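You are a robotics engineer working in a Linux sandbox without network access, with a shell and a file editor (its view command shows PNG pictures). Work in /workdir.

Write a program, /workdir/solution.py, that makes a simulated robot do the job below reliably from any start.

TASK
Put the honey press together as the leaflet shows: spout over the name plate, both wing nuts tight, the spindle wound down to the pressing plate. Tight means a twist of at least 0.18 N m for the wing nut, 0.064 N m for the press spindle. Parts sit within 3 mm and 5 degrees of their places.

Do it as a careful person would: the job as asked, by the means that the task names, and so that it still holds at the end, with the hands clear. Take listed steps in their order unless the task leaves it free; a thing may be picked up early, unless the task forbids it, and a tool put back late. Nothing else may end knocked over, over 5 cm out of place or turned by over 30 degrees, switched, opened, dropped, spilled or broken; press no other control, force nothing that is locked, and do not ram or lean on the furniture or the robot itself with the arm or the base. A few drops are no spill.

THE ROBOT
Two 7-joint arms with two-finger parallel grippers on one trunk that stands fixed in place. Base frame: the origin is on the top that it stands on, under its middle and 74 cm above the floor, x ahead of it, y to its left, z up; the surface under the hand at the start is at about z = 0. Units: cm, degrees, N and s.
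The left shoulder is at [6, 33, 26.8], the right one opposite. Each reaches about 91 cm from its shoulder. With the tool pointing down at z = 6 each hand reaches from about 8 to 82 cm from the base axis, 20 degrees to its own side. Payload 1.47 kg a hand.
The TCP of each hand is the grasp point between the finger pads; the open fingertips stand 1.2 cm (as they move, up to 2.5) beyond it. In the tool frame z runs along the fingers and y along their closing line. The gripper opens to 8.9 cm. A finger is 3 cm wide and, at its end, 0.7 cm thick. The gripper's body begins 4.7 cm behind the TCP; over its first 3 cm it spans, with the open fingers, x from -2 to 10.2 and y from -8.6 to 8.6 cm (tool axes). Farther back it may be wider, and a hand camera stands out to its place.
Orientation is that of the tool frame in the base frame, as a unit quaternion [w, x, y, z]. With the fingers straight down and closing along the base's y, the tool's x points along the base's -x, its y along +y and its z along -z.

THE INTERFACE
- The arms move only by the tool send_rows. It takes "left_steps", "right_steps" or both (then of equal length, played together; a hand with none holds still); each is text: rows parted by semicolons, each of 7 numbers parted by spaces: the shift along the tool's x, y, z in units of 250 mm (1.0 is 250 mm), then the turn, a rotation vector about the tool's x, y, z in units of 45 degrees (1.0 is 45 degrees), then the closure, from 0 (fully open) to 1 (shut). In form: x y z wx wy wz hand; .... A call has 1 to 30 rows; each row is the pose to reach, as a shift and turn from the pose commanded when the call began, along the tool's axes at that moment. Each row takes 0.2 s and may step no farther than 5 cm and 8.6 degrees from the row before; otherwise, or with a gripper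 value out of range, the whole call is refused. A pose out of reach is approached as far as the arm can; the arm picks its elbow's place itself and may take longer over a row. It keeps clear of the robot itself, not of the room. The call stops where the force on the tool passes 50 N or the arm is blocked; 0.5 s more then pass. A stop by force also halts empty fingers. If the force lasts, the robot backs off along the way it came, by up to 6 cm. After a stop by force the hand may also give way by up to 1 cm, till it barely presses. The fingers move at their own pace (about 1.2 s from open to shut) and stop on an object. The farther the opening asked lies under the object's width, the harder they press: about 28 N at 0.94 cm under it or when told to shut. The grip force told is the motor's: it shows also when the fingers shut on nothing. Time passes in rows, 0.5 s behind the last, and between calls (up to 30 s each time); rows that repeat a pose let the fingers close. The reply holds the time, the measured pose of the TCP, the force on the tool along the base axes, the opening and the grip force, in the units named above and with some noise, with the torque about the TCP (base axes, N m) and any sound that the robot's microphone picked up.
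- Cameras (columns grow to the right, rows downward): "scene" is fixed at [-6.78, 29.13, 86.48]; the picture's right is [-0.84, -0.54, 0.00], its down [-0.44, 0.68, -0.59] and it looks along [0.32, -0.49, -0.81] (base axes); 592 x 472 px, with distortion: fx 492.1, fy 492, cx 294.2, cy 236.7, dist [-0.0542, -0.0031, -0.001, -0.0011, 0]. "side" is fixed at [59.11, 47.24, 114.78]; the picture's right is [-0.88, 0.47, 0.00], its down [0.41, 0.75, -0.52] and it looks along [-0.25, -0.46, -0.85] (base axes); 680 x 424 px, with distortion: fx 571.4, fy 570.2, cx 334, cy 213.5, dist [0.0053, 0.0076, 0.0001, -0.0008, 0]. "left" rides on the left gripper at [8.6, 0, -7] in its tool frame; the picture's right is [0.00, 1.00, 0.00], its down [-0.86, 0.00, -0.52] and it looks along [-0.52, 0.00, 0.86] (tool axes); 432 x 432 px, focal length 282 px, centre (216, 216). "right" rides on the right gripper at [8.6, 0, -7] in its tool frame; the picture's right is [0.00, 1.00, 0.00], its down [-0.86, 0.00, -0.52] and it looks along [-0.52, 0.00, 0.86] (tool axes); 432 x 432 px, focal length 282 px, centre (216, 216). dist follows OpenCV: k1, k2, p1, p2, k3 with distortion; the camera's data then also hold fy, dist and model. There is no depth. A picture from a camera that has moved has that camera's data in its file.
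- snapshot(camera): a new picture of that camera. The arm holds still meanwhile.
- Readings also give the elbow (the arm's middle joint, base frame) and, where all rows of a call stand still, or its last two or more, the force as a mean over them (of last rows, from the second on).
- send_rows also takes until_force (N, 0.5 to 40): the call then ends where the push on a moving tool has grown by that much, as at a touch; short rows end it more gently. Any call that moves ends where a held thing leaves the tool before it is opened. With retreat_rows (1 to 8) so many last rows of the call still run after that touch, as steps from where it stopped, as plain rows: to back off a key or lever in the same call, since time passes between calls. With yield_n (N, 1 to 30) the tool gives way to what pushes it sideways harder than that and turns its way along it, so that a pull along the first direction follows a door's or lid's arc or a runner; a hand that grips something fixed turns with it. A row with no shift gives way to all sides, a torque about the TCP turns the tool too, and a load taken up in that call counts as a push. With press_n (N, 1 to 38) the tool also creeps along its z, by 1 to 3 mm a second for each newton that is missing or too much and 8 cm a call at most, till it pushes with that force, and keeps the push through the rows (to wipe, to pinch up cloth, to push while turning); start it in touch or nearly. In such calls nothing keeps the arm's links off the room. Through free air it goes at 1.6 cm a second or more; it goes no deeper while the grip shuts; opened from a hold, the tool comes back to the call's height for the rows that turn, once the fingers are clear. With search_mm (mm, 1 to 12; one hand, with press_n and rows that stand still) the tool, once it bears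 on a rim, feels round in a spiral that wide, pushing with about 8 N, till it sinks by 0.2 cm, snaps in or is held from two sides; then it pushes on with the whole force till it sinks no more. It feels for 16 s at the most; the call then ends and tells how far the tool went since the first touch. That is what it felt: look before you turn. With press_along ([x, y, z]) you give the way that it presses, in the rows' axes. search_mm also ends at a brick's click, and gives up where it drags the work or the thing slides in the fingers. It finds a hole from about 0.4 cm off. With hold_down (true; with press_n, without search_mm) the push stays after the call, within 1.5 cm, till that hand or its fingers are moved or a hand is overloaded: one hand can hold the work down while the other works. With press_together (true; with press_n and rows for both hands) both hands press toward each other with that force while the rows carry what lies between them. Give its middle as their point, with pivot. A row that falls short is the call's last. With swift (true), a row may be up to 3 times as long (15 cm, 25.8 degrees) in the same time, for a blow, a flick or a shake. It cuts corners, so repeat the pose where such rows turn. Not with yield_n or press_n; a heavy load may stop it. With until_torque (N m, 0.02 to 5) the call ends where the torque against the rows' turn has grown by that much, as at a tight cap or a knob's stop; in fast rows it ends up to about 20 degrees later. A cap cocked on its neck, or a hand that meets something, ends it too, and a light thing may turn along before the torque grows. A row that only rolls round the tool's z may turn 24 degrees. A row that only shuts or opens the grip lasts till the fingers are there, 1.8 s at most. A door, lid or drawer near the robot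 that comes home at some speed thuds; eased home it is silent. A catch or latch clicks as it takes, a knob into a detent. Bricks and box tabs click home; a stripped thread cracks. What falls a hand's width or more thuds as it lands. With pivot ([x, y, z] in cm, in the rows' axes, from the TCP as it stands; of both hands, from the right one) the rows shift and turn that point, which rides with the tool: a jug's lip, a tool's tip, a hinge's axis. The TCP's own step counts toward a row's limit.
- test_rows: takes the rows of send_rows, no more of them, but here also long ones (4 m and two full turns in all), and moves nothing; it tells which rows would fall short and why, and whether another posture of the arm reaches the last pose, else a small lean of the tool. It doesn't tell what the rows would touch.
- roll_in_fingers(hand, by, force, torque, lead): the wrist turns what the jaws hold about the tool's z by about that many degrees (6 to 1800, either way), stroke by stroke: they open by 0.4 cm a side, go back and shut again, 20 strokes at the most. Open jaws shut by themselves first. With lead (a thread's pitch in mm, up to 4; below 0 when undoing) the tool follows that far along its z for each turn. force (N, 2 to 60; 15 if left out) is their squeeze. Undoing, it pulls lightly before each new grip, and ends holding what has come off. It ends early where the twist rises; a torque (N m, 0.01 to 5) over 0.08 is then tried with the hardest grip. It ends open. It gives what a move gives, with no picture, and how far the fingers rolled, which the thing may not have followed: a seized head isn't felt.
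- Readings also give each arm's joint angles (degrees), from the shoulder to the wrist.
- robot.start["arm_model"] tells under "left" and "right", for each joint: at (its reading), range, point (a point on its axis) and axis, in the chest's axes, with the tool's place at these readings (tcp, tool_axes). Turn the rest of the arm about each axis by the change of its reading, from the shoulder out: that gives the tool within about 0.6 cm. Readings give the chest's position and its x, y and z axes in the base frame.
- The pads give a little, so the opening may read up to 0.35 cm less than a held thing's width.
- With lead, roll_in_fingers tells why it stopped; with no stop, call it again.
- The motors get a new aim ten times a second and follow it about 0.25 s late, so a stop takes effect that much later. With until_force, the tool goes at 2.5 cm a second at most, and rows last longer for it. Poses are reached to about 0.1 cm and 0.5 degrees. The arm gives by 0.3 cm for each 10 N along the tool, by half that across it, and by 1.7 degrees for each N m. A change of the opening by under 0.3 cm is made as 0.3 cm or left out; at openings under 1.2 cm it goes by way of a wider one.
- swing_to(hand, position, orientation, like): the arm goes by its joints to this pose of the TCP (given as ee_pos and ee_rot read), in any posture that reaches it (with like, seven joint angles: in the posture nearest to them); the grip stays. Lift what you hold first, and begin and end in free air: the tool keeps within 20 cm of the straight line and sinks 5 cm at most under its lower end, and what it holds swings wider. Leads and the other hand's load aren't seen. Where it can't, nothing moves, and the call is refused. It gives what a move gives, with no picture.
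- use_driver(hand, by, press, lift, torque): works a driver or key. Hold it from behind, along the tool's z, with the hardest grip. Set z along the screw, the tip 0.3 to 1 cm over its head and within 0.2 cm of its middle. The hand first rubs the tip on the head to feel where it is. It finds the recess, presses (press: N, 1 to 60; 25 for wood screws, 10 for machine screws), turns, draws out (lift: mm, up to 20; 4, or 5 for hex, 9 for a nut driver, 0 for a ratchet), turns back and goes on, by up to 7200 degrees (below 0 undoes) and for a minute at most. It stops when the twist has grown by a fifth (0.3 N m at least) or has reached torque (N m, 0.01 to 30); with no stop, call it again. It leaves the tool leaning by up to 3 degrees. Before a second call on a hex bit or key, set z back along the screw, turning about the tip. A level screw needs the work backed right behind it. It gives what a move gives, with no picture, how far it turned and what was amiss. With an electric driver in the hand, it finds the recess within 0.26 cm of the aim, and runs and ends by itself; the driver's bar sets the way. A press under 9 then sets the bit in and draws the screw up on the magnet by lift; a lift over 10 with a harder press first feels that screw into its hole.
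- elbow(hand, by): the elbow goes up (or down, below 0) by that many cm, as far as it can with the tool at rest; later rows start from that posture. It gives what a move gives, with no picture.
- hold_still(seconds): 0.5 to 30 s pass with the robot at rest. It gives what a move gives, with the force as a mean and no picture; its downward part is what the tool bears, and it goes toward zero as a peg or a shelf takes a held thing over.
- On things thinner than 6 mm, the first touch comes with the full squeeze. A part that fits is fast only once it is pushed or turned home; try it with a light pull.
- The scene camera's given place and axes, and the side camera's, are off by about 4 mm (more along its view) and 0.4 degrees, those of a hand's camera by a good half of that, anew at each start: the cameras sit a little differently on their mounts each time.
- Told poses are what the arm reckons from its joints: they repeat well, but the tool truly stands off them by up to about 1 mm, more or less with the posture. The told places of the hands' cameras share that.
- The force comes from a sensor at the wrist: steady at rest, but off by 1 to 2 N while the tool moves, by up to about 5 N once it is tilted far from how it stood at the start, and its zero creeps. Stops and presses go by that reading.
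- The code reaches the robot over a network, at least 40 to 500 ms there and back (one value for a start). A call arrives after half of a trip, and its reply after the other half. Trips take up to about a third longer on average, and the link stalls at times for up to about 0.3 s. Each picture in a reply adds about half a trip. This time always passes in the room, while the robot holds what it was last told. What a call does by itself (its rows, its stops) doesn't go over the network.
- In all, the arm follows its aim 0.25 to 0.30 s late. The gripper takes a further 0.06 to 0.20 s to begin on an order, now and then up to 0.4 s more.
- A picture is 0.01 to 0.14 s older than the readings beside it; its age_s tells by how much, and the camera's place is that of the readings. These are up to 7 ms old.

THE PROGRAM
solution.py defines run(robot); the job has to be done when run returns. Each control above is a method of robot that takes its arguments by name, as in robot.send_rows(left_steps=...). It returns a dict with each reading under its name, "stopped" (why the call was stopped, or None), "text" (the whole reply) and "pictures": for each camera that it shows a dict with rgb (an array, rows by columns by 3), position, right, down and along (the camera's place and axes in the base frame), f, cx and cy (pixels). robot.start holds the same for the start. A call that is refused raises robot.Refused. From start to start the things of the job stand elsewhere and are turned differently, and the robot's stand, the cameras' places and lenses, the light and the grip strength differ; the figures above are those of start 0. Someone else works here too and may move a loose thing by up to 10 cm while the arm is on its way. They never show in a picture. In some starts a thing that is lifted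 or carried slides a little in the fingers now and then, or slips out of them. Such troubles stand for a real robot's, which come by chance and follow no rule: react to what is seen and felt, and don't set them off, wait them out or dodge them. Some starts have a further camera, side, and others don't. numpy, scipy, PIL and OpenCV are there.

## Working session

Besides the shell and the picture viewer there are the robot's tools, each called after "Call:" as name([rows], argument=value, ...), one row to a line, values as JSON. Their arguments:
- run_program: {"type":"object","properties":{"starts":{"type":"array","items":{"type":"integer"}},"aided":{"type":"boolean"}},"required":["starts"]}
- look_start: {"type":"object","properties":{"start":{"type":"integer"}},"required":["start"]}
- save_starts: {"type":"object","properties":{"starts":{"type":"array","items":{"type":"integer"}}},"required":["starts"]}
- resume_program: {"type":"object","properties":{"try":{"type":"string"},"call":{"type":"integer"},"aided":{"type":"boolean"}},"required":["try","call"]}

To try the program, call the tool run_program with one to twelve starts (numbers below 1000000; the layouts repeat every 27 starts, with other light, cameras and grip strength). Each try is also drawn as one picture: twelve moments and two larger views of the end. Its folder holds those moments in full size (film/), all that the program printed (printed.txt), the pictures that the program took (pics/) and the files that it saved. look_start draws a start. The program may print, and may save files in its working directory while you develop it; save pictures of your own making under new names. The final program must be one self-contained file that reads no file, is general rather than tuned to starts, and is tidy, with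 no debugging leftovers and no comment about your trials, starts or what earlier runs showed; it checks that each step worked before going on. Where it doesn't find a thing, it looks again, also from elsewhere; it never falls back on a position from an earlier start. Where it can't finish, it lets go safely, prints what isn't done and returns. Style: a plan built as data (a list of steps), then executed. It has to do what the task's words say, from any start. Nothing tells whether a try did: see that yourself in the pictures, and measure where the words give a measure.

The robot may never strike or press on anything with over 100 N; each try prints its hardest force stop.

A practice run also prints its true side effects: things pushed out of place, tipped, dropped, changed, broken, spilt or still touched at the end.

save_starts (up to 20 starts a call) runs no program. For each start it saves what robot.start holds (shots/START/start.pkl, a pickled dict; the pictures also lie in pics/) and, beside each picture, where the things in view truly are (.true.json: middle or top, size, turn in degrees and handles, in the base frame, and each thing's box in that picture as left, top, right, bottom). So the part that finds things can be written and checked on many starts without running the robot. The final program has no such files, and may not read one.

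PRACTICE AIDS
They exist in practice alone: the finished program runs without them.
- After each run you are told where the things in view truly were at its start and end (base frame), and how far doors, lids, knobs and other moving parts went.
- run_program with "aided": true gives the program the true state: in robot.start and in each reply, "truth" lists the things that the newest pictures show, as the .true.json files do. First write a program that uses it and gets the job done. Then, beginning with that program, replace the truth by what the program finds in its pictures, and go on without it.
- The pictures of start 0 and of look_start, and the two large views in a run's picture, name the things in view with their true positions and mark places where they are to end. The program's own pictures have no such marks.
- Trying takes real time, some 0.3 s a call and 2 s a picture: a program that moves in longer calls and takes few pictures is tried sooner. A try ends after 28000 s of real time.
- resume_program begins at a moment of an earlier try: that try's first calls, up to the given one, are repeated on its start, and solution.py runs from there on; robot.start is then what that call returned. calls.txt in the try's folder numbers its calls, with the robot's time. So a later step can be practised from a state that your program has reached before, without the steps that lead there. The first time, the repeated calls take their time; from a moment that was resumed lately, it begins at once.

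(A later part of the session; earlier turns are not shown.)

```bash
cd /workdir; cat src/50_arm.py
```

```text
# ---------------------------------------------------------------------------- driving the arms

class Arm:
    """One arm with its gripper and camera."""

    def __init__(self, robot, side, readings):
        self.robot, self.side, self.readings = robot, side, readings
        self.chain = Chain(robot.start['arm_model'][side], np.array(robot.start['chest position']))
        self.closure = 1 - self.reading('gripper_width') / WIDEST
        self.mount = np.zeros(6)            # how the camera truly sits, against what is told
        self.hues = np.zeros((len(HUES) - 1,) * 2)
        self.held, self.load = None, None   # the part in the fingers, and its pose in the tool's frame
        self.grip = None
        self.aim = self.tool                # the pose last commanded, from which the rows count

    def reading(self, name):
        return np.array(self.readings[f'{self.side}_{name}'], float)

    @property
    def tool(self):
        w, x, y, z = self.reading('ee_rot')
        return pose(self.reading('ee_pos'), Rotation.from_quat([x, y, z, w]).as_matrix())

    @property
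    def joints(self):
        return self.reading('joint angles')

    @property
    def opening(self):
        return float(self.reading('gripper_width'))

    def call(self, control, **arguments):
        try:
            reply = getattr(self.robot, control)(**arguments)
        except self.robot.Refused as refusal:
            raise Setback(f'{control} was refused: {refusal}') from None
        self.readings.update(reply)
        return reply

    def unhindered(self, reply):
        if reply['stopped']:
            raise Setback(f'the {self.side} arm was {reply["stopped"].split(";")[0]}')

    def send(self, rows, **options):
        """Sends rows, each a shift and a rotation vector along the tool's axes."""
        text = '; '.join(' '.join(f'{v:.5f}' for v in [*(row[:3] / 25), *(row[3:] / 45), np.clip(self.closure, 0, 1)])
                         for row in rows)
        aim = self.aim @ nudge(rows[-1])
        reply = self.call('send_rows', **{f'{self.side}_steps': text}, **options)
        distance, angle = apart(aim, self.tool)
        as_told = distance < 0.2 and angle < 1 and not reply['stopped'] and 'press_n' not in options
        self.aim = aim @ nudge(0.3 * difference(aim, self.tool)) if as_told else self.tool
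        return reply

    def glide(self, goal, step=3.0, **options):
        """Moves straight toward the goal; gives the last reply, which may tell of a stop."""
        while True:
            move = difference(self.aim, goal)
            count = max(1, math.ceil(max(np.linalg.norm(move[:3]) / step, np.linalg.norm(move[3:]) / 8)))
            rows = [move * k / count for k in range(1, min(count, 30) + 1)]
            aim = self.aim @ nudge(rows[-1])
            reply = self.send(rows, **options)
            if count <= 30 or reply['stopped'] or apart(self.tool, aim)[0] > 1 or apart(self.tool, aim)[1] > 3:
                return reply

    def move(self, goal, step=3.0, exact=False):
        """Moves straight to the goal, and with exact corrects what is left over."""
        for _ in range(3):
            self.unhindered(self.glide(goal, step))
            distance, angle = apart(self.tool, goal)
            if distance < (0.07 if exact else 0.3) and angle < (0.3 if exact else 1.2):
                return
        if distance > 0.3 or angle > 1.2:
            raise Setback(f'the {self.side} arm fell short')

    def feel(self, goal, step=1.0, force=6):
        """Moves straight toward the goal until it touches something; gives the way that is left."""
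        self.glide(goal, step, until_force=force)
        return apart(self.tool, goal)[0]

    def orbit(self, middle, angle, pitch, step=8, **options):
        """Turns the tool clockwise about the vertical through a point, sinking as on a thread."""
        tool, count = self.aim, math.ceil(angle / step)
        rows = []
        for part in np.arange(1, count + 1) / count * angle:
            goal = standing(*middle[:2], -pitch * part / 360, -part) @ shift(*-middle[:2]) @ tool
            rows.append(np.r_[difference(tool, goal)[:3], -part * tool[2, :3]])
        return self.send(rows, **options)

    def roll(self, angle):
        count = max(1, math.ceil(abs(angle) / 20))
        self.unhindered(self.send([np.r_[np.zeros(5), angle * k / count] for k in range(1, count + 1)]))

    def swing(self, posture):
        """Goes by the joints to a posture; tells whether the arm took that posture.

        It goes in pieces so short that the tool keeps near a straight line and that neither the elbow
        nor the wrist sinks much more than the tool, for else the robot picks another posture.
        """
        start = self.joints
        frames = self.chain.frames(np.linspace(start, posture, 21))
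        path, heights = frames[:, 7, :3, 3], frames[:, [3, 5], 2, 3]
        chord = np.linspace(path[0], path[-1], 21)
        reply = None
        if np.linalg.norm(path - chord, axis=1).max() < 14 and path[:, 2].min() > chord[:, 2].min() - 3 \
                and np.max(heights[0] - heights) < 4.5 + max(0, path[0, 2] - path[-1, 2]) \
                and np.all(np.abs(posture - start) < [90, 90, 90, 90, 150, 150, 150]):
            x, y, z, w = Rotation.from_matrix(frames[-1, 7, :3, :3]).as_quat()
            with contextlib.suppress(Setback):
                reply = self.call('swing_to', hand=self.side, position=path[-1].tolist(),
                                  orientation=[w, x, y, z], like=posture.tolist())
        if reply is None:
            return np.abs(posture - start).max() > 6 and self.swing((start + posture) / 2) and self.swing(posture)
        self.aim = self.tool
        self.unhindered(reply)
        return np.abs(self.joints - posture).max() < 12

    def open(self, width):
        self.closure = 1 - width / WIDEST
        self.send([np.zeros(6)])

    def rest(self, seconds=0.5):
        self.call('hold_still', seconds=seconds)

    def picture(self):
        self.rest()
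        return View(self.call('snapshot', camera=self.side)['pictures'][self.side], self)
```

```bash
cd /workdir; cat runs/036_start294/printed.txt | head -60; grep -n "" runs/036_start294/calls.txt | sed -n '1,5p'; grep -n swing_to runs/036_start294/calls.txt | head -40; cat tmp/z1.txt | tail -30
```

```text
set the drip pan in the frame, spout over the name plate: the pan is no longer where it was
Traceback (most recent call last):
  File "solution.py", line 2182, in run
    left = list(itertools.dropwhile(lambda step: carry_out(job, step), PLAN))
  File "solution.py", line 2182, in <lambda>
    left = list(itertools.dropwhile(lambda step: carry_out(job, step), PLAN))
                                                 ~~~~~~~~~^^^^^^^^^^^
  File "solution.py", line 2172, in carry_out
    step.action(job, *step.parts)
    ~~~~~~~~~~~^^^^^^^^^^^^^^^^^^
  File "solution.py", line 2016, in mount
    self.run_errand(name, errand)
    ~~~~~~~~~~~~~~~^^^^^^^^^^^^^^
  File "solution.py", line 1911, in run_errand
    self.take(name, errand)
    ~~~~~~~~~^^^^^^^^^^^^^^
  File "solution.py", line 1882, in take
    self.mover.start(arm, routes)
    ~~~~~~~~~~~~~~~~^^^^^^^^^^^^^
  File "solution.py", line 1318, in start
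    self.swing(arm, route.posture, self.travel(arm, arm.held, arm.load))
    ~~~~~~~~~~^^^^^^^^^^^^^^^^^^^^^^^^^^^^^^^^^^^^^^^^^^^^^^^^^^^^^^^^^^
  File "solution.py", line 1278, in swing
    if way and all(arm.swing(q) for q in way):
               ~~~^^^^^^^^^^^^^^^^^^^^^^^^^^^
  File "solution.py", line 1278, in <genexpr>
    if way and all(arm.swing(q) for q in way):
                   ~~~~~~~~~^^^
  File "solution.py", line 1003, in swing
    return np.abs(posture - start).max() > 6 and self.swing((start + posture) / 2) and self.swing(posture)
                                                                                       ~~~~~~~~~~^^^^^^^^^
  File "solution.py", line 1003, in swing
    return np.abs(posture - start).max() > 6 and self.swing((start + posture) / 2) and self.swing(posture)
                                                                                       ~~~~~~~~~~^^^^^^^^^
  File "solution.py", line 1003, in swing
    return np.abs(posture - start).max() > 6 and self.swing((start + posture) / 2) and self.swing(posture)
                                                                                       ~~~~~~~~~~^^^^^^^^^
  File "solution.py", line 1000, in swing
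    reply = self.call('swing_to', hand=self.side, position=path[-1].tolist(),
  File "solution.py", line 924, in call
    reply = getattr(self.robot, control)(**arguments)
1:1 1.6 s send_rows
2:2 2.7 s send_rows
3:3 3.6 s send_rows
4:4 7.3 s swing_to
5:5 9.1 s swing_to
4:4 7.3 s swing_to
5:5 9.1 s swing_to
10:10 15.7 s swing_to
11:11 19.1 s swing_to
26:26 35.9 s swing_to
27:27 37.0 s swing_to
28:28 38.0 s swing_to
29:29 39.0 s swing_to
65:65 92.4 s swing_to
66:66 94.3 s swing_to
72:72 103.6 s swing_to
73:73 105.9 s swing_to
85:85 140.9 s swing_to
86:86 143.6 s swing_to
98:98 168.9 s swing_to
99:99 171.4 s swing_to
111:111 190.3 s swing_to
112:112 193.0 s swing_to
130:130 224.8 s swing_to
131:131 227.9 s swing_to
136:136 234.5 s swing_to
137:137 237.8 s swing_to
152:152 255.0 s swing_to
153:153 256.2 s swing_to
154:154 257.3 s swing_to
155:155 258.3 s swing_to
156:156 259.4 s swing_to
172:172 289.5 s swing_to
173:173 292.0 s swing_to
216:216 356.6 s swing_to
217:217 359.1 s swing_to
228:228 371.6 s swing_to
229:229 374.0 s swing_to
230:230 375.2 s swing_to
237:237 387.9 s swing_to
238:238 390.5 s swing_to
262:262 427.7 s swing_to
263:263 429.5 s swing_to
270:270 438.9 s swing_to
271:271 441.4 s swing_to
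12 23.1 -34.8 269 0.0 right 7.6 19.8 rough 61s
3 13.7 -23.0 118 18.5 right 11.0 60.0 rough 59s
12 46.6 -41.8 153 18.5 right 12.1 12.8 rough 36s
10 38.8 -40.4 218 18.5 right 16.6 5.0 fine 4s
10 15.5 -40.6 340 -18.5 right 8.1 11.1 rough 22s
12 51.7 -47.5 298 -18.5 right 23.9 11.7 rough 74s
7 34.1 -3.1 181 -18.5 right 10.3 10.2 rough 4s
7 14.0 4.0 272 0.0 right 6.2 9.0 rough 10s
3 44.5 -27.1 229 0.0 right 11.1 11.1 fine 5s
12 19.0 -39.6 26 18.5 right 6.1 60.0 rough 63s
12 12.9 -44.6 300 0.0 right 12.7 12.5 rough 10s
3 15.4 -13.8 195 18.5 right 15.6 5.0 fine 2s
3 18.7 -19.2 314 18.5 right 13.0 8.7 rough 38s
12 31.2 5.3 84 18.5 right 5.8 5.0 fine 2s
7 30.3 -3.2 129 -18.5 right 6.6 9.3 rough 4s
3 25.5 6.5 329 18.5 right 6.8 5.0 fine 1s
10 21.4 -1.3 141 -18.5 right 5.9 5.0 fine 2s
7 17.6 -1.1 121 18.5 right 8.2 5.0 fine 2s
10 19.2 -39.1 138 -18.5 right 17.0 11.4 rough 33s
12 11.5 -4.2 342 0.0 right 8.6 11.8 rough 14s
7 16.8 -29.3 30 0.0 right 13.0 13.8 rough 31s
3 48.7 10.6 212 -18.5 right 5.8 5.0 fine 2s
12 28.2 -49.8 76 -18.5 right 8.4 12.8 rough 11s
10 16.7 -48.1 103 -18.5 right 8.8 14.2 rough 19s
3 30.9 -39.2 185 0.0 right 8.4 5.0 fine 10s
10 25.6 -53.0 189 18.5 right 5.4 16.8 fine 50s
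7 47.4 8.2 132 -18.5 right 4.7 5.0 fine 2s
12 14.7 -24.0 291 0.0 right 15.2 9.7 rough 18s
7 44.4 5.5 58 18.5 right 4.4 5.0 fine 1s
3 42.6 -30.5 106 -18.5 right 17.6 5.0 fine 3s
```

```bash
cd /workdir; sed -n '262,300p' runs/036_start294/calls.txt; tail -5 runs/036_start294/calls.txt; tail -12 runs/036_start294/printed.txt; cat src/65_move.py; cat src/90_plan.py; grep -c none tmp/z1.txt; wc -l tmp/z1.txt; grep none tmp/z1.txt
```

```text
262 427.7 s swing_to
263 429.5 s swing_to
264 430.4 s send_rows
265 431.6 s send_rows
266 432.7 s hold_still
267 432.8 s snapshot
268 434.9 s send_rows
269 437.4 s send_rows
270 438.9 s swing_to
271 441.4 s swing_to
272 442.2 s send_rows
273 443.3 s hold_still
274 443.4 s snapshot
275 450.3 s send_rows
276 451.4 s hold_still
277 451.5 s snapshot
278 452.5 s send_rows
279 453.3 s send_rows
280 456.0 s send_rows
281 458.3 s send_rows
282 460.3 s send_rows
283 461.4 s hold_still
284 464.3 s send_rows
285 465.4 s hold_still
286 465.5 s snapshot
287 468.0 s send_rows
288 468.8 s send_rows
289 469.9 s hold_still
290 470.0 s snapshot
291 477.4 s send_rows
292 478.7 s send_rows
293 479.8 s hold_still
294 479.9 s snapshot
295 481.1 s send_rows
296 484.1 s send_rows
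297 485.5 s send_rows
298 487.5 s send_rows
299 488.9 s send_rows
300 489.8 s send_rows
1408 1522.6 s swing_to
1409 1523.5 s swing_to
1410 1524.3 s swing_to
1411 1525.1 s swing_to
1412 1526.0 s swing_to
    for chunk in iterable:
                 ^^^^^^^^
    yield from _iterencode_dict(o, _current_indent_level)
    yield from chunks
    yield from chunks
    yield buf + _floatstr(value)
                ~~~~~~~~~^^^^^^^
RecursionError: maximum recursion depth exceeded
# ---------------------------------------------------------------------------- moving about

PARKED = {'left': np.array([-10.0, -20, 0, 95, 0, 105, 0]), 'right': np.array([-8.0, -50, 8, 95, 0, 105, 0])}
NEAREST_CORNER = (64.0, -47.0)
QUICK, THOROUGH = 800, 4000     # efforts for the search of postures


class NoRoom(Setback):
    """The arm cannot get there and keep clear of the room."""


def kind_of(name):
    return name.split()[0]


def shape_of(name, T):
    return placed(SHAPES[kind_of(name)], T)


def lifted(T, spheres, height):
    """A pose raised, if need be, until the spheres that ride with it are above a height."""
    return shift(z=max(0, height - np.min(apply(T, spheres[:, :3])[:, 2] - spheres[:, 3]))) @ T


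class Bench:
    """What is known of the room: the table's corner between two walls, the things and the clutter.

    Until it has been seen, the walls are taken to be as near as the arms allow, and the back of
    the table to be full of tall things.
    """

    def __init__(self):
        self.corner = np.array(NEAREST_CORNER)
        self.clutter = [box((45, 200), (-200, 200), (0, 28))]
        self.poses = {}

    def things(self, without=()):
        return self.clutter + [solid for name, T in self.poses.items() if name not in without for solid in shape_of(name, T)]

    def travel_height(self):
        """The height above which the hand and its load clear the press."""
        return 3 + max([STUD_TOP + 1.2] + [solid.corners[:, 2].max() for name, T in self.poses.items()
                                           if name != 'leaflet' for solid in shape_of(name, T)])

    def solids(self, without=(), floor=0):
        x, y = self.corner
        return [box((-40, 200), (-200, 200), (-50, floor)), box((x, 300), (-300, 300), (0, 300)),
                box((-300, 300), (-300, y), (0, 300))] + self.things(without)

    def part_gap(self, name, poses, table=False):
        """How far a part stays from all else, in each of an array of poses."""
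        spheres = bulk(kind_of(name))
        gaps = room_gap(carried(poses.reshape(-1, 4, 4), spheres), spheres[:, 3], self.solids([name])[not table:])
        return gaps.reshape(poses.shape[:-2])


class Mover:
    """Takes one arm at a time to where it is needed, while the other is parked.

    The hand travels high, and goes straight down to its work and straight up from it.
    """

    def __init__(self, robot, bench):
        readings = dict(robot.start)
        self.bench, self.effort = bench, QUICK
        self.arms = [Arm(robot, side, readings) for side in ('right', 'left')]

    def other(self, arm):
        return self.arms[1 - self.arms.index(arm)]

    def rest_of_robot(self, arm, posture):
        other = self.other(arm)
        return np.concatenate([beads(*piece) for piece in MAST]
                              + [other.chain.column, other.chain.body(posture, WIDEST) + [0, 0, 0, 2.5]])

    def room(self, arm, openings, without=()):
        """The room for work. A part may turn a little in the fingers, and use up half of the hand's margin."""
        return Room(self.bench.solids([*without, arm.held]), self.rest_of_robot(arm, PARKED[self.other(arm).side]),
                    openings, HAND_MARGIN / (2 if arm.held else 1))

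    def travel(self, arm, held, load, openings=None, parked=True):
        """The room for travel with a part at the pose load in the hand."""
        spheres = bulk(kind_of(held)) if held else np.zeros((0, 4))
        spheres[:, :3] = apply(load if held else np.eye(4), spheres[:, :3])
        other = self.other(arm)
        return Room(self.bench.solids([held], floor=10), self.rest_of_robot(arm, PARKED[other.side] if parked else other.joints),
                    openings or (arm.opening,), TRAVEL_MARGIN, spheres)

    def rise(self, arm):
        up = lifted(arm.tool, self.travel(arm, arm.held, arm.load).hand, self.bench.travel_height())
        if apart(arm.tool, up)[0] > 0.5:
            arm.unhindered(arm.glide(up, step=2))

    def swing(self, arm, posture, room):
        for tilt in (20, 70, 70) if arm.held else (180, 180):
            way = arm.chain.way(arm.joints, posture, room, tilt)
            if way and all(arm.swing(q) for q in way):
                return
        raise NoRoom(f'there is no clear way for the {arm.side} arm')

    def park(self, arm):
        if np.abs(arm.joints - PARKED[arm.side]).max() > 12:
            self.rise(arm)
            self.swing(arm, PARKED[arm.side], self.travel(arm, arm.held, arm.load, parked=False))

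    def plan(self, arm, routes, openings=None, without=(), carrying=None):
        """The routes that this arm can run, best first. Each gains two corners at the height for
        travel: one well clear of the walls, and one straight above its beginning.

        With carrying, a (part, load, posture), the plan is for a later moment.
        """
        if not routes:
            return []
        if carrying is None:
            self.rise(arm)
        held, load, posture = carrying or (arm.held, arm.load, arm.joints)
        travel, height = self.travel(arm, held, load, openings), self.bench.travel_height()
        tops = np.array([lifted(route.corners[0], travel.hand, height) for route in routes])
        entries = np.array([shift(-x, y) @ tops for x in (0, 2) for y in (0, 2)])
        first = np.argmax([travel.hand_gap(tools) >= 0 for tools in entries], 0)
        routes = [Route([entries[first[k], k], tops[k], *route.corners], route.cost, route.choice)
                  for k, route in enumerate(routes)]
        routes = solve(arm.chain, posture, routes, self.room(arm, openings or (arm.opening,), without), travel, self.effort)
        return [route for route in routes if not held or route.straight or route.posture[5] * posture[5] > 0]

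    def start(self, arm, routes):
        """Brings the arm above the beginning of the first planned route that it can get to."""
        self.park(self.other(arm))
        tried, before = [], arm.joints
        for route in routes:
            if len(tried) < 6 and all(np.abs(route.posture - posture).max() > 25 for posture in tried):
                tried.append(route.posture)
                with contextlib.suppress(NoRoom):
                    if route.straight and np.abs(arm.joints - before).max() < 3:
                        arm.move(route.corners[0])
                    else:
                        self.swing(arm, route.posture, self.travel(arm, arm.held, arm.load))
                    arm.move(route.corners[1])
                    return route
        raise NoRoom(f'the {arm.side} arm has no room')

    def go(self, arm, routes, openings=None, without=()):
        return self.start(arm, self.plan(arm, routes, openings, without))

    def look(self, arm, point, distances, tilts, azimuths, spots=None, without=()):
        """Takes a picture of a point. The choices are dicts of value: cost; spots should be in sight."""
        routes = []
        for (distance, a), (tilt, b), (azimuth, c) in itertools.product(distances.items(), tilts.items(), azimuths.items()):
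            tool = viewpoint(point, azimuth, tilt, distance)
            hidden = 0 if spots is None else np.mean(concealed((tool @ CAMERA)[:3, 3], spots, self.bench.things(without)))
            routes.append(Route([tool], a + b + c + 8 * hidden))
        arm.move(self.go(arm, routes).corners[-1], step=2)
        return arm.picture()


def viewpoint(point, azimuth, tilt, distance):
    """The tool pose that shows a point a little above the picture's middle, clear of the fingers."""
    sight = np.array([-math.sin(math.radians(24)), 0, math.cos(math.radians(24))])
    return shift(*point) @ turn('z', azimuth + 180) @ DOWN @ turn('y', tilt) @ shift(*-(CAMERA[:3, 3] + distance * sight))


def around(azimuth):
    """Azimuths to choose from, with their costs."""
    return {azimuth + aside: abs(aside) / 25 for aside in (0, 30, -30, 60, -60)}



# ---------------------------------------------------------------------------- the plan

@dataclass
class Step:
    title: str
    action: object
    parts: tuple = ()
    attempts: int = 10
    needed: bool = True


PLAN = [
    Step('find the press and its parts', Job.prepare),
    Step('see that the first wing nut stays within reach', Job.clear_way, ('nut 1',), 6, False),
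    Step('see that the second wing nut stays within reach', Job.clear_way, ('nut 2',), 6, False),
    Step('see that the spindle stays within reach', Job.clear_way, ('spindle',), 6, False),
    Step('set the drip pan in the frame, spout over the name plate', Job.mount, ('pan',)),
    Step('stand the basket in the pan', Job.mount, ('basket',)),
    Step('lay the pressing plate in the basket', Job.mount, ('plate',)),
    Step('put the cross bar on the posts', Job.mount, ('bar',)),
    Step('start the first wing nut', Job.mount, ('nut 1',)),
    Step('tighten the first wing nut', Job.wind, ('nut 1',)),
    Step('start the second wing nut', Job.mount, ('nut 2',)),
    Step('tighten the second wing nut', Job.wind, ('nut 2',)),
    Step('start the spindle in the bar', Job.mount, ('spindle',)),
    Step('wind the spindle down to the plate', Job.wind, ('spindle',)),
    Step('look the press over', Job.review),
]


def carry_out(job, step):
    """Tries a step until it has worked; tells whether the work can go on."""
    for _ in range(step.attempts):
        try:
            if job.upset:
                job.recover()
            step.action(job, *step.parts)
            return True
        except (Setback, ValueError, LookupError) as setback:
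            job.upset = True
            print(f'{step.title}: {setback}')
    return not step.needed


def run(robot):
    job = Job(robot)
    left = list(itertools.dropwhile(lambda step: carry_out(job, step), PLAN))
    with contextlib.suppress(Setback):
        job.clear_hands()
    print('Not done: ' + '; '.join(step.title for step in left) if left else 'The honey press is assembled.')
3
110 tmp/z1.txt
3 12.6 -39.5 347 -18.5 none 99 99 - 7s
3 11.6 -39.5 76 18.5 none 99 99 - 5s
12 14.1 -27.6 164 -18.5 none 99 99 - 15s
```

```bash
cd /workdir; awk '{print $1, $2, $4}' runs/036_start294/calls.txt | sed -n '405,445p'; ls runs/036_start294; cat src/30_kin.py
```

```text
405 639.4 send_rows
406 645.2 send_rows
407 646.4 send_rows
408 647.9 send_rows
409 649.3 send_rows
410 650.1 send_rows
411 651.0 send_rows
412 652.1 hold_still
413 652.2 snapshot
414 656.5 send_rows
415 657.4 send_rows
416 658.2 send_rows
417 659.3 hold_still
418 659.4 snapshot
419 662.2 swing_to
420 663.1 send_rows
421 664.9 send_rows
422 666.0 hold_still
423 666.1 snapshot
424 668.2 send_rows
425 672.0 swing_to
426 672.9 send_rows
427 674.7 send_rows
428 675.8 hold_still
429 675.9 snapshot
430 678.1 send_rows
431 695.1 send_rows
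432 696.2 swing_to
433 697.2 swing_to
434 698.1 swing_to
435 699.0 swing_to
436 699.9 swing_to
437 700.8 swing_to
438 701.7 swing_to
439 702.5 swing_to
440 703.4 swing_to
441 704.2 swing_to
442 705.0 swing_to
443 705.9 swing_to
444 706.7 swing_to
445 707.6 swing_to
calls.txt
film
film.png
pics
printed.txt
solution.py

# ---------------------------------------------------------------------------- model of the arms

LINKS = np.array([[0, 0, 0], [0, 0, 0], [0, 0, 29.3], [5.25, 0, 0], [-7.75, 0, 34.25], [0, 0, 0],
                  [-7.6, 0, 9.7], [0, 0, 14.98]])
CAMERA = shift(8.585, 0, -7.008) @ turn('y', -31.13) @ turn('z', 90)
WIDEST = 8.88
# link, one end, other end, radius: of the right arm; the left one is its mirror image
CAPSULES = [(0, (0, -1.5, 0), (0, 5, 0), 5.3),
            (1, (0, 8, 0), (0, 8, 12), 4.8), (1, (0, 5, 12.5), (0, 0, 12.5), 5.0), (1, (0, 0, 16), (0, 0, 19), 4.7),
            (2, (0, 0, -7), (4, 0, -2), 4.7), (2, (5.25, 1, 0), (5.25, -5, 0), 4.9),
            (3, (0, -7.5, 0), (-7.75, -7.5, 9), 4.3), (3, (-7.75, -4, 9.5), (-7.75, 0, 9.5), 4.6),
            (3, (-7.75, 0, 13), (-7.75, 0, 18), 4.3),
            (4, (0, -1, -14), (0, -6, -7), 3.7), (4, (0, -6.3, -3.5), (0, -6.3, 0), 3.7),
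            (5, (0, -3, 0), (0, 1.5, 0), 4.2), (5, (-4, 0, 0), (-7.6, 0, -1), 4.2), (5, (-7.6, 0, 2), (-7.6, 0, 9), 4.1)]
MAST = [((0, 0, 0), (0, 0, 5), 5.0), ((7, 0, 8), (-11, 0, 10), 3.5), ((0.5, 0, 10), (-16.5, 0, 70), 2.4),
        ((-15, 0, 76), (-11, 0, 83), 7.0)]
# margins to the room: of the links, the hand's body, the fingers and the travelling hand; to the robot itself
LINK_MARGIN, HAND_MARGIN, FINGER_MARGIN, TRAVEL_MARGIN, SELF_MARGIN = 1.8, 0.7, 0.08, 2.2, 1.0


def beads(a, b, radius, gap=3.5):
    """Spheres (x, y, z, radius) that fill a capsule."""
    count = 1 + math.ceil(math.dist(a, b) / gap)
    return np.c_[np.linspace(a, b, count), np.full(count, radius)]


def fingertip(opening):
    """How far the fingertips stand beyond the TCP."""
    return math.sqrt(5.5 ** 2 - (opening / 2 - 0.89) ** 2) - 3.0


def finger_spheres(opening):
    y, z = opening / 2, fingertip(opening)
    side = [(x, y + 0.35, z - back, 0.35) for x in np.linspace(-1.2, 1.2, 5) for back in (0.35, 0.95)]
    side += [(x, y + 0.6, z - back, 0.6) for x in (-0.95, 0, 0.95) for back in (1.5, 2.5, 3.5)]
    return np.array([(x, s * y, z, r) for x, y, z, r in side for s in (-1, 1)])


def hand_spheres(opening):
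    y, z = opening / 2, fingertip(opening)
    a = math.radians(40.2) - math.asin((y - 0.89) / 5.5)
    knuckle = (3.5 + 4.4 * math.cos(a) - 2.4 * math.sin(a), -9.1 + 4.4 * math.sin(a) + 2.4 * math.cos(a))
    side = [(0, y + 1.3, z - 5, 1.4), (0, (y + 1.3 + knuckle[0]) / 2, (z - 5 + knuckle[1]) / 2, 1.4),
            (0, *knuckle, 1.3), (0, 1.2, -6.7, 2.1), (0, 3.6, -6.7, 2.1), (1.3, 4.7, -5.5, 0.8),
            (-1.3, 4.7, -5.5, 0.8), (0, 2.7, -9.5, 2.9), (0, 1.2, -12.5, 3.9), (0, 4.8, -16.5, 1.3)]
    middle = [(8.7, 0, -8.3, 2.8), (5.3, 0, -11, 1.4), (-4, 0, -10, 2.6), (-4, 0, -13, 2.6), (0, 0, -9, 3.0)]
    return np.array([(x, s * y, z, r) for x, y, z, r in side for s in (-1, 1)] + middle)


def hand_solids(opening):
    """What of the hand gets in the way of its camera."""
    y, z = opening / 2, fingertip(opening)
    return [box((-1.6, 1.6), sorted((s * (y - 0.08), s * (y + thick))), span) for s in (-1, 1)
            for thick, span in ((0.85, (z - 1, z + 0.1)), (1.35, (z - 4.3, z - 0.7)), (4.5, (-8, z - 4)))]


def carried(frames, spheres):
    """The spheres' middles for each of many poses."""
    return (frames[:, :3, :3] @ spheres[:, :3].T + frames[:, :3, 3:]).transpose(0, 2, 1)


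def room_gap(middles, radii, solids):
    """For each set of spheres, its least distance from the solids that are near."""
    gap = np.full(len(middles), np.inf)
    low, high = np.array([solid.bounds for solid in solids]).transpose(1, 0, 2)[..., None]
    near = np.maximum(middles.min(1).T - high, low - middles.max(1).T).max(1) < radii.max() + 3
    for solid, sets in zip(solids, near):
        if sets.any():
            gap[sets] = np.minimum(gap[sets], (solid.distance(middles[sets]) - radii).min(1))
    return gap


def sphere_gap(middles, radii, others, other_radii):
    """For each set of spheres, its least distance from the other spheres that are near."""
    others = np.broadcast_to(others, (len(middles), *others.shape[-2:]))
    outside = np.maximum(middles.min(1, keepdims=True) - others, others - middles.max(1, keepdims=True)).clip(0)
    sets, near = np.nonzero(np.linalg.norm(outside, axis=2) < other_radii + radii.max() + 3)
    between = middles[sets] - others[sets, near, None]
    gap = np.full(len(middles), np.inf)
    np.minimum.at(gap, sets, (np.sqrt(np.einsum('ijk,ijk->ij', between, between)) - radii).min(1) - other_radii[near])
    return gap


class Room:
    """What an arm must keep clear of: solids, the table first, and spheres of the robot's other parts.

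    A hand that travels has a load, which may be empty, and keeps a wider margin.
    """

    def __init__(self, solids, robot, openings, margin, load=None):
        self.solids, self.robot, self.margin, self.travel = solids, robot, margin, load is not None
        self.body = np.concatenate([hand_spheres(w) for w in openings] + [load] * self.travel)
        self.fingers = np.concatenate([finger_spheres(w) for w in openings])
        self.hand = np.r_[self.body, self.fingers[::3]]

    def hand_gap(self, tools):
        """Clearance of the hand and its load at many tool poses."""
        spheres = self.hand if self.travel else self.body
        middles = carried(tools, spheres)
        gaps = [room_gap(middles, spheres[:, 3] + self.margin, self.solids),
                sphere_gap(middles, spheres[:, 3] + SELF_MARGIN, self.robot[:, :3], self.robot[:, 3])]
        if not self.travel:
            middles, radii = carried(tools, self.fingers), self.fingers[:, 3] + FINGER_MARGIN
            table = room_gap(middles, radii - 0.25, self.solids[:1])    # the fingertips may touch it
            gaps += [4 * room_gap(middles, radii, self.solids[1:]), np.where(table < 0, table, np.inf)]
        return np.min(gaps, 0)

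    def route_gap(self, corners, step):
        """The hand's least clearance along each of many routes, given by their corner poses."""
        return self.hand_gap(sampled(corners, step).reshape(-1, 4, 4)).reshape(len(corners), -1).min(1)


class Chain:
    """Kinematics and shape of one arm. Its methods take many postures at once."""

    def __init__(self, model, chest):
        self.shoulder = np.array(model['point'][0]) + chest
        mirror = math.copysign(1, model['axis'][0][2])
        self.signs = np.array([mirror, 1, mirror, 1, mirror, 1, mirror])
        self.limits = np.array(model['range'], float).T
        self.spheres = [np.concatenate([beads(a, b, r) for k, a, b, r in CAPSULES if k == link]) * [1, mirror, 1, 1]
                        for link in range(6)]
        x, y, z = self.shoulder
        self.column = np.r_[beads((x, y, 2), (x, y, z - 5), 4.8), [(x, y, -1, 6.6)]]
        self.starts = self.random_postures(200)

    def random_postures(self, count):
        return np.random.default_rng(1).uniform([-110, -70, -90, 50, -150, 10, -170],
                                                [130, 50, 90, 150, 150, 130, 170], (count, 7))

    def frames(self, q):
        """The frames of the seven links and of the tool."""
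        angles = np.radians(np.atleast_2d(q) * self.signs)
        T = np.tile(pose(self.shoulder), (len(angles), 1, 1))
        frames = np.empty((len(angles), 8, 4, 4))
        for k, (c, s) in enumerate(zip(np.cos(angles).T[:, :, None], np.sin(angles).T[:, :, None])):
            T[:, :3, 3] += T[:, :3, :3] @ LINKS[k]
            i, j = (2, 0) if k % 2 else (0, 1)
            T[:, :3, i], T[:, :3, j] = c * T[:, :3, i] + s * T[:, :3, j], c * T[:, :3, j] - s * T[:, :3, i]
            frames[:, k] = T
        frames[:, 7] = T @ (pose(LINKS[7]) @ turn('z', 180))
        return frames

    def jacobian(self, frames):
        """The transposed Jacobians, with 20 cm counted as one radian."""
        axes = np.stack([frames[:, j, :3, 2 - j % 2] for j in range(7)], 1) * self.signs[:, None]
        return np.concatenate([np.cross(axes, frames[:, 7:, :3, 3] - frames[:, :7, :3, 3]) / 20, axes], 2)

    def steadiness(self, q):
        """Below 0 for postures so near to a singular one that the elbow's way cannot be foreseen."""
        J = self.jacobian(self.frames(q))
        return 12 * (np.sqrt(np.abs(np.linalg.eigvalsh(J.transpose(0, 2, 1) @ J)[:, 0])) - 0.2)

    def track(self, q, goals, rounds, damping=1e-4):
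        """Goes to the goals with the least joint motion, as the robot does. Gives the miss too."""
        for k in range(rounds + 1):
            frames = self.frames(q)
            tool = frames[:, 7]
            spin = Rotation.from_matrix(goals[:, :3, :3] @ tool[:, :3, :3].transpose(0, 2, 1)).as_rotvec()
            error = np.c_[(goals[:, :3, 3] - tool[:, :3, 3]) / 20, spin]
            if k == rounds:
                return q, 20 * np.linalg.norm(error, axis=1)
            J = self.jacobian(frames)
            step = (J @ np.linalg.solve(J.transpose(0, 2, 1) @ J + damping * np.eye(6), error[..., None]))[..., 0]
            q = q + np.degrees(step / np.maximum(1, np.abs(step).max(1, keepdims=True) / 0.6))

    def body(self, q, opening):
        """All spheres of the arm in one posture."""
        frames = self.frames(q)[0]
        groups = list(zip(frames, self.spheres)) + [(frames[7], hand_spheres(opening)),
                                                    (frames[7], finger_spheres(opening)[::5])]
        return np.concatenate([np.c_[apply(T, s[:, :3]), s[:, 3]] for T, s in groups])

    def clearance(self, q, room):
        """By how much each posture keeps its margins; below 0 it does not."""
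        frames = self.frames(q)
        links = [(carried(frames[:, k], s), s[:, 3]) for k, s in enumerate(self.spheres)]
        links.append((carried(frames[:, 7], room.hand), room.hand[:, 3]))

        def group(*which):
            return np.concatenate([links[k][0] for k in which], 1), np.concatenate([links[k][1] for k in which])

        arm, radii = group(1, 2, 3, 4, 5)
        gaps = [room.hand_gap(frames[:, 7]), room_gap(arm, radii + LINK_MARGIN, room.solids),
                sphere_gap(arm, radii + SELF_MARGIN, room.robot[:, :3], room.robot[:, 3]),
                sphere_gap(*group(3, 4, 5, 6), self.column[:, :3], self.column[:, 3] + SELF_MARGIN),
                sphere_gap(*group(4, 5, 6), *group(0, 1)) - SELF_MARGIN,
                sphere_gap(*group(6), *group(2, 3)) - SELF_MARGIN,
                np.minimum(q - self.limits[0] - 8, self.limits[1] - 8 - q).min(1) / 8,
                (q[:, 3] - 35) / 8]
        return np.min(gaps, 0)

    def follow(self, q, tools, room):
        """Runs each posture along its row of tool poses; gives the last posture and least clearance."""
        q, gap = q.copy(), np.full(len(q), np.inf)
        for k in range(tools.shape[1]):
            alive = np.flatnonzero(gap > -1)
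            if not len(alive):
                break
            q[alive], miss = self.track(q[alive], tools[alive, k], 2)
            gap[alive] = np.min([gap[alive], np.where(miss < 0.1, self.steadiness(q[alive]), -9),
                                 self.clearance(q[alive], room)], 0)
        return q, gap

    def way(self, start, goal, room, tilt=180):
        """Postures between which the joints may move in straight lines from start to goal."""
        ends = np.array([start, goal])
        end_gaps = np.minimum(self.clearance(ends, room), 1.0) - 0.15
        pointing = self.frames(ends)[:, 7, :3, 2]
        upright = np.cos(min(np.pi, np.arccos(np.clip(-pointing[:, 2].max(), -1, 1)) + np.radians(tilt)))

        def free(q):
            away = np.abs(q[:, None] - ends).max(2)
            need = np.minimum(end_gaps + np.maximum(away - 6, 0) / 15, 1.0).min(1)
            return (self.clearance(q, room) >= need) & (-self.frames(q)[:, 7, 2, 2] >= upright)

        def line(a, b):
            return np.linspace(a, b, 2 + int(np.max(np.abs(b - a) * [2, 2, 2, 2, 1, 1, 0.6]) / 5))

        if free(line(start, goal)).all():
            return [goal]
        rng = np.random.default_rng(2)
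        for spread, unfold in ((1.0, 0), (2.0, 0), (1.0, 60), (2.0, 60)):
            nodes = start + (goal - start) * rng.uniform(-0.2, 1.2, (500, 1)).clip(0, 1) \
                + rng.normal(0, spread, (500, 7)) * rng.uniform(4, 20, (500, 1))
            nodes[:, 3] -= rng.uniform(0, unfold, 500)
            nodes = np.r_[ends, nodes[free(nodes) & (self.steadiness(nodes) > 0)][:160]]
            lengths = np.linalg.norm((nodes[:, None] - nodes) * [1, 1, 1, 1, 0.7, 0.7, 0.4], axis=2) + 15
            checked = set()
            for _ in range(500):
                cost, before = dijkstra(lengths, indices=0, return_predecessors=True)
                if not np.isfinite(cost[1]):
                    break
                path = [1]
                while path[0]:
                    path.insert(0, before[path[0]])
                for a, b in zip(path, path[1:]):
                    if (a, b) not in checked and not free(line(nodes[a], nodes[b])).all():
                        lengths[a, b] = lengths[b, a] = 0
                        break
                    checked.add((a, b))
                else:
                    return list(nodes[path[1:]])
        return None


def sampled(corners, step=2.5, angle=12):
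    """Tool poses along many routes, each given by its corner poses."""
    corners = np.array(corners)
    tools = [corners[:, 0]]
    for A, B in zip(corners.transpose(1, 0, 2, 3), corners.transpose(1, 0, 2, 3)[1:]):
        move = B[:, :3, 3] - A[:, :3, 3]
        spin = Rotation.from_matrix(A[:, :3, :3].transpose(0, 2, 1) @ B[:, :3, :3]).as_rotvec(degrees=True)
        count = max(1, math.ceil(max(np.linalg.norm(move, axis=1).max() / step,
                                     np.linalg.norm(spin, axis=1).max() / angle)))
        for t in np.arange(1, count + 1) / count:
            T = A.copy()
            T[:, :3, 3] += t * move
            T[:, :3, :3] = A[:, :3, :3] @ Rotation.from_rotvec(t * spin, degrees=True).as_matrix()
            tools.append(T)
    return np.stack(tools, 1)


def crowding(gap):
    """The cost of little clearance."""
    return 3 * np.exp(-np.clip(gap, 0, 3))


@dataclass
class Route:
    """Tool poses to pass in straight lines, what they stand for, and the posture found for the first."""
    corners: list
    cost: float = 0.0
    choice: object = None
    posture: np.ndarray = None
    straight: bool = False


def solve(chain, now, routes, room, travel, effort, batch=20):
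    """The routes that the arm can run, best first. The room 'travel' holds for the way there, and
    effort is the number of postures that are tried for each batch of routes."""
    tools = sampled([route.corners for route in routes])
    gap = room.hand_gap(tools.reshape(-1, 4, 4)).reshape(len(routes), -1).min(1)
    gap = np.minimum(gap, travel.hand_gap(tools[:, 0]))
    here, room_now = chain.frames(now)[0, 7], chain.clearance(now[None], travel)[0]
    own = np.array([route.cost for route in routes])
    least = own + crowding(gap)
    turning = np.array([apart(here, T)[1] for T in tools[:, 0]])
    order = [k for k in np.argsort(least + turning / 300, kind='stable') if gap[k] >= 0]

    def rate(q, which, straight):
        _, gaps = chain.follow(q, tools[which], room)
        costs = own[which] + crowding(gaps) + 0.5 * (not straight) + np.abs(q - now) @ [1, 1, 1, 1, 1, 1, 0.3] / 250 \
            + np.maximum(np.abs(q) - [130, 55, 130, 155, 130, 130, 135], 0).sum(1) / 30 + 2.5 * (q[:, 5] < 0)
        return [Route(routes[k].corners, cost, routes[k].choice, posture, straight)
                for k, cost, posture, left in zip(which, costs, q, gaps) if left >= 0]

    def settled(k, slack):
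        return found and min(route.cost for route in found) < least[k] + slack

    found = []
    for first in range(0, len(order), batch):
        chosen = np.array(order[first:first + batch])
        if settled(chosen[0], 3):
            break
        q, gaps = chain.follow(np.tile(now, (len(chosen), 1)), sampled([[here, T] for T in tools[chosen, 0]])[:, 1:], travel)
        good = (gaps >= min(0.3, room_now - 0.1)) & (turning[chosen] < 150)
        found += rate(q[good], chosen[good], True)
        if settled(chosen[0], 1.3):
            break
        seeds = np.r_[[now], chain.starts[:effort // len(chosen)]]
        which = np.repeat(chosen, len(seeds))
        q, _ = chain.track(np.tile(seeds, (len(chosen), 1)), tools[which, 0], 14, 1e-2)
        q, miss = chain.track(wrap(q), tools[which, 0], 2)
        good = (miss < 0.05) & np.all((q > chain.limits[0]) & (q < chain.limits[1]), 1)
        found += rate(q[good], which[good], False)
    return sorted(found, key=lambda route: route.cost)
```

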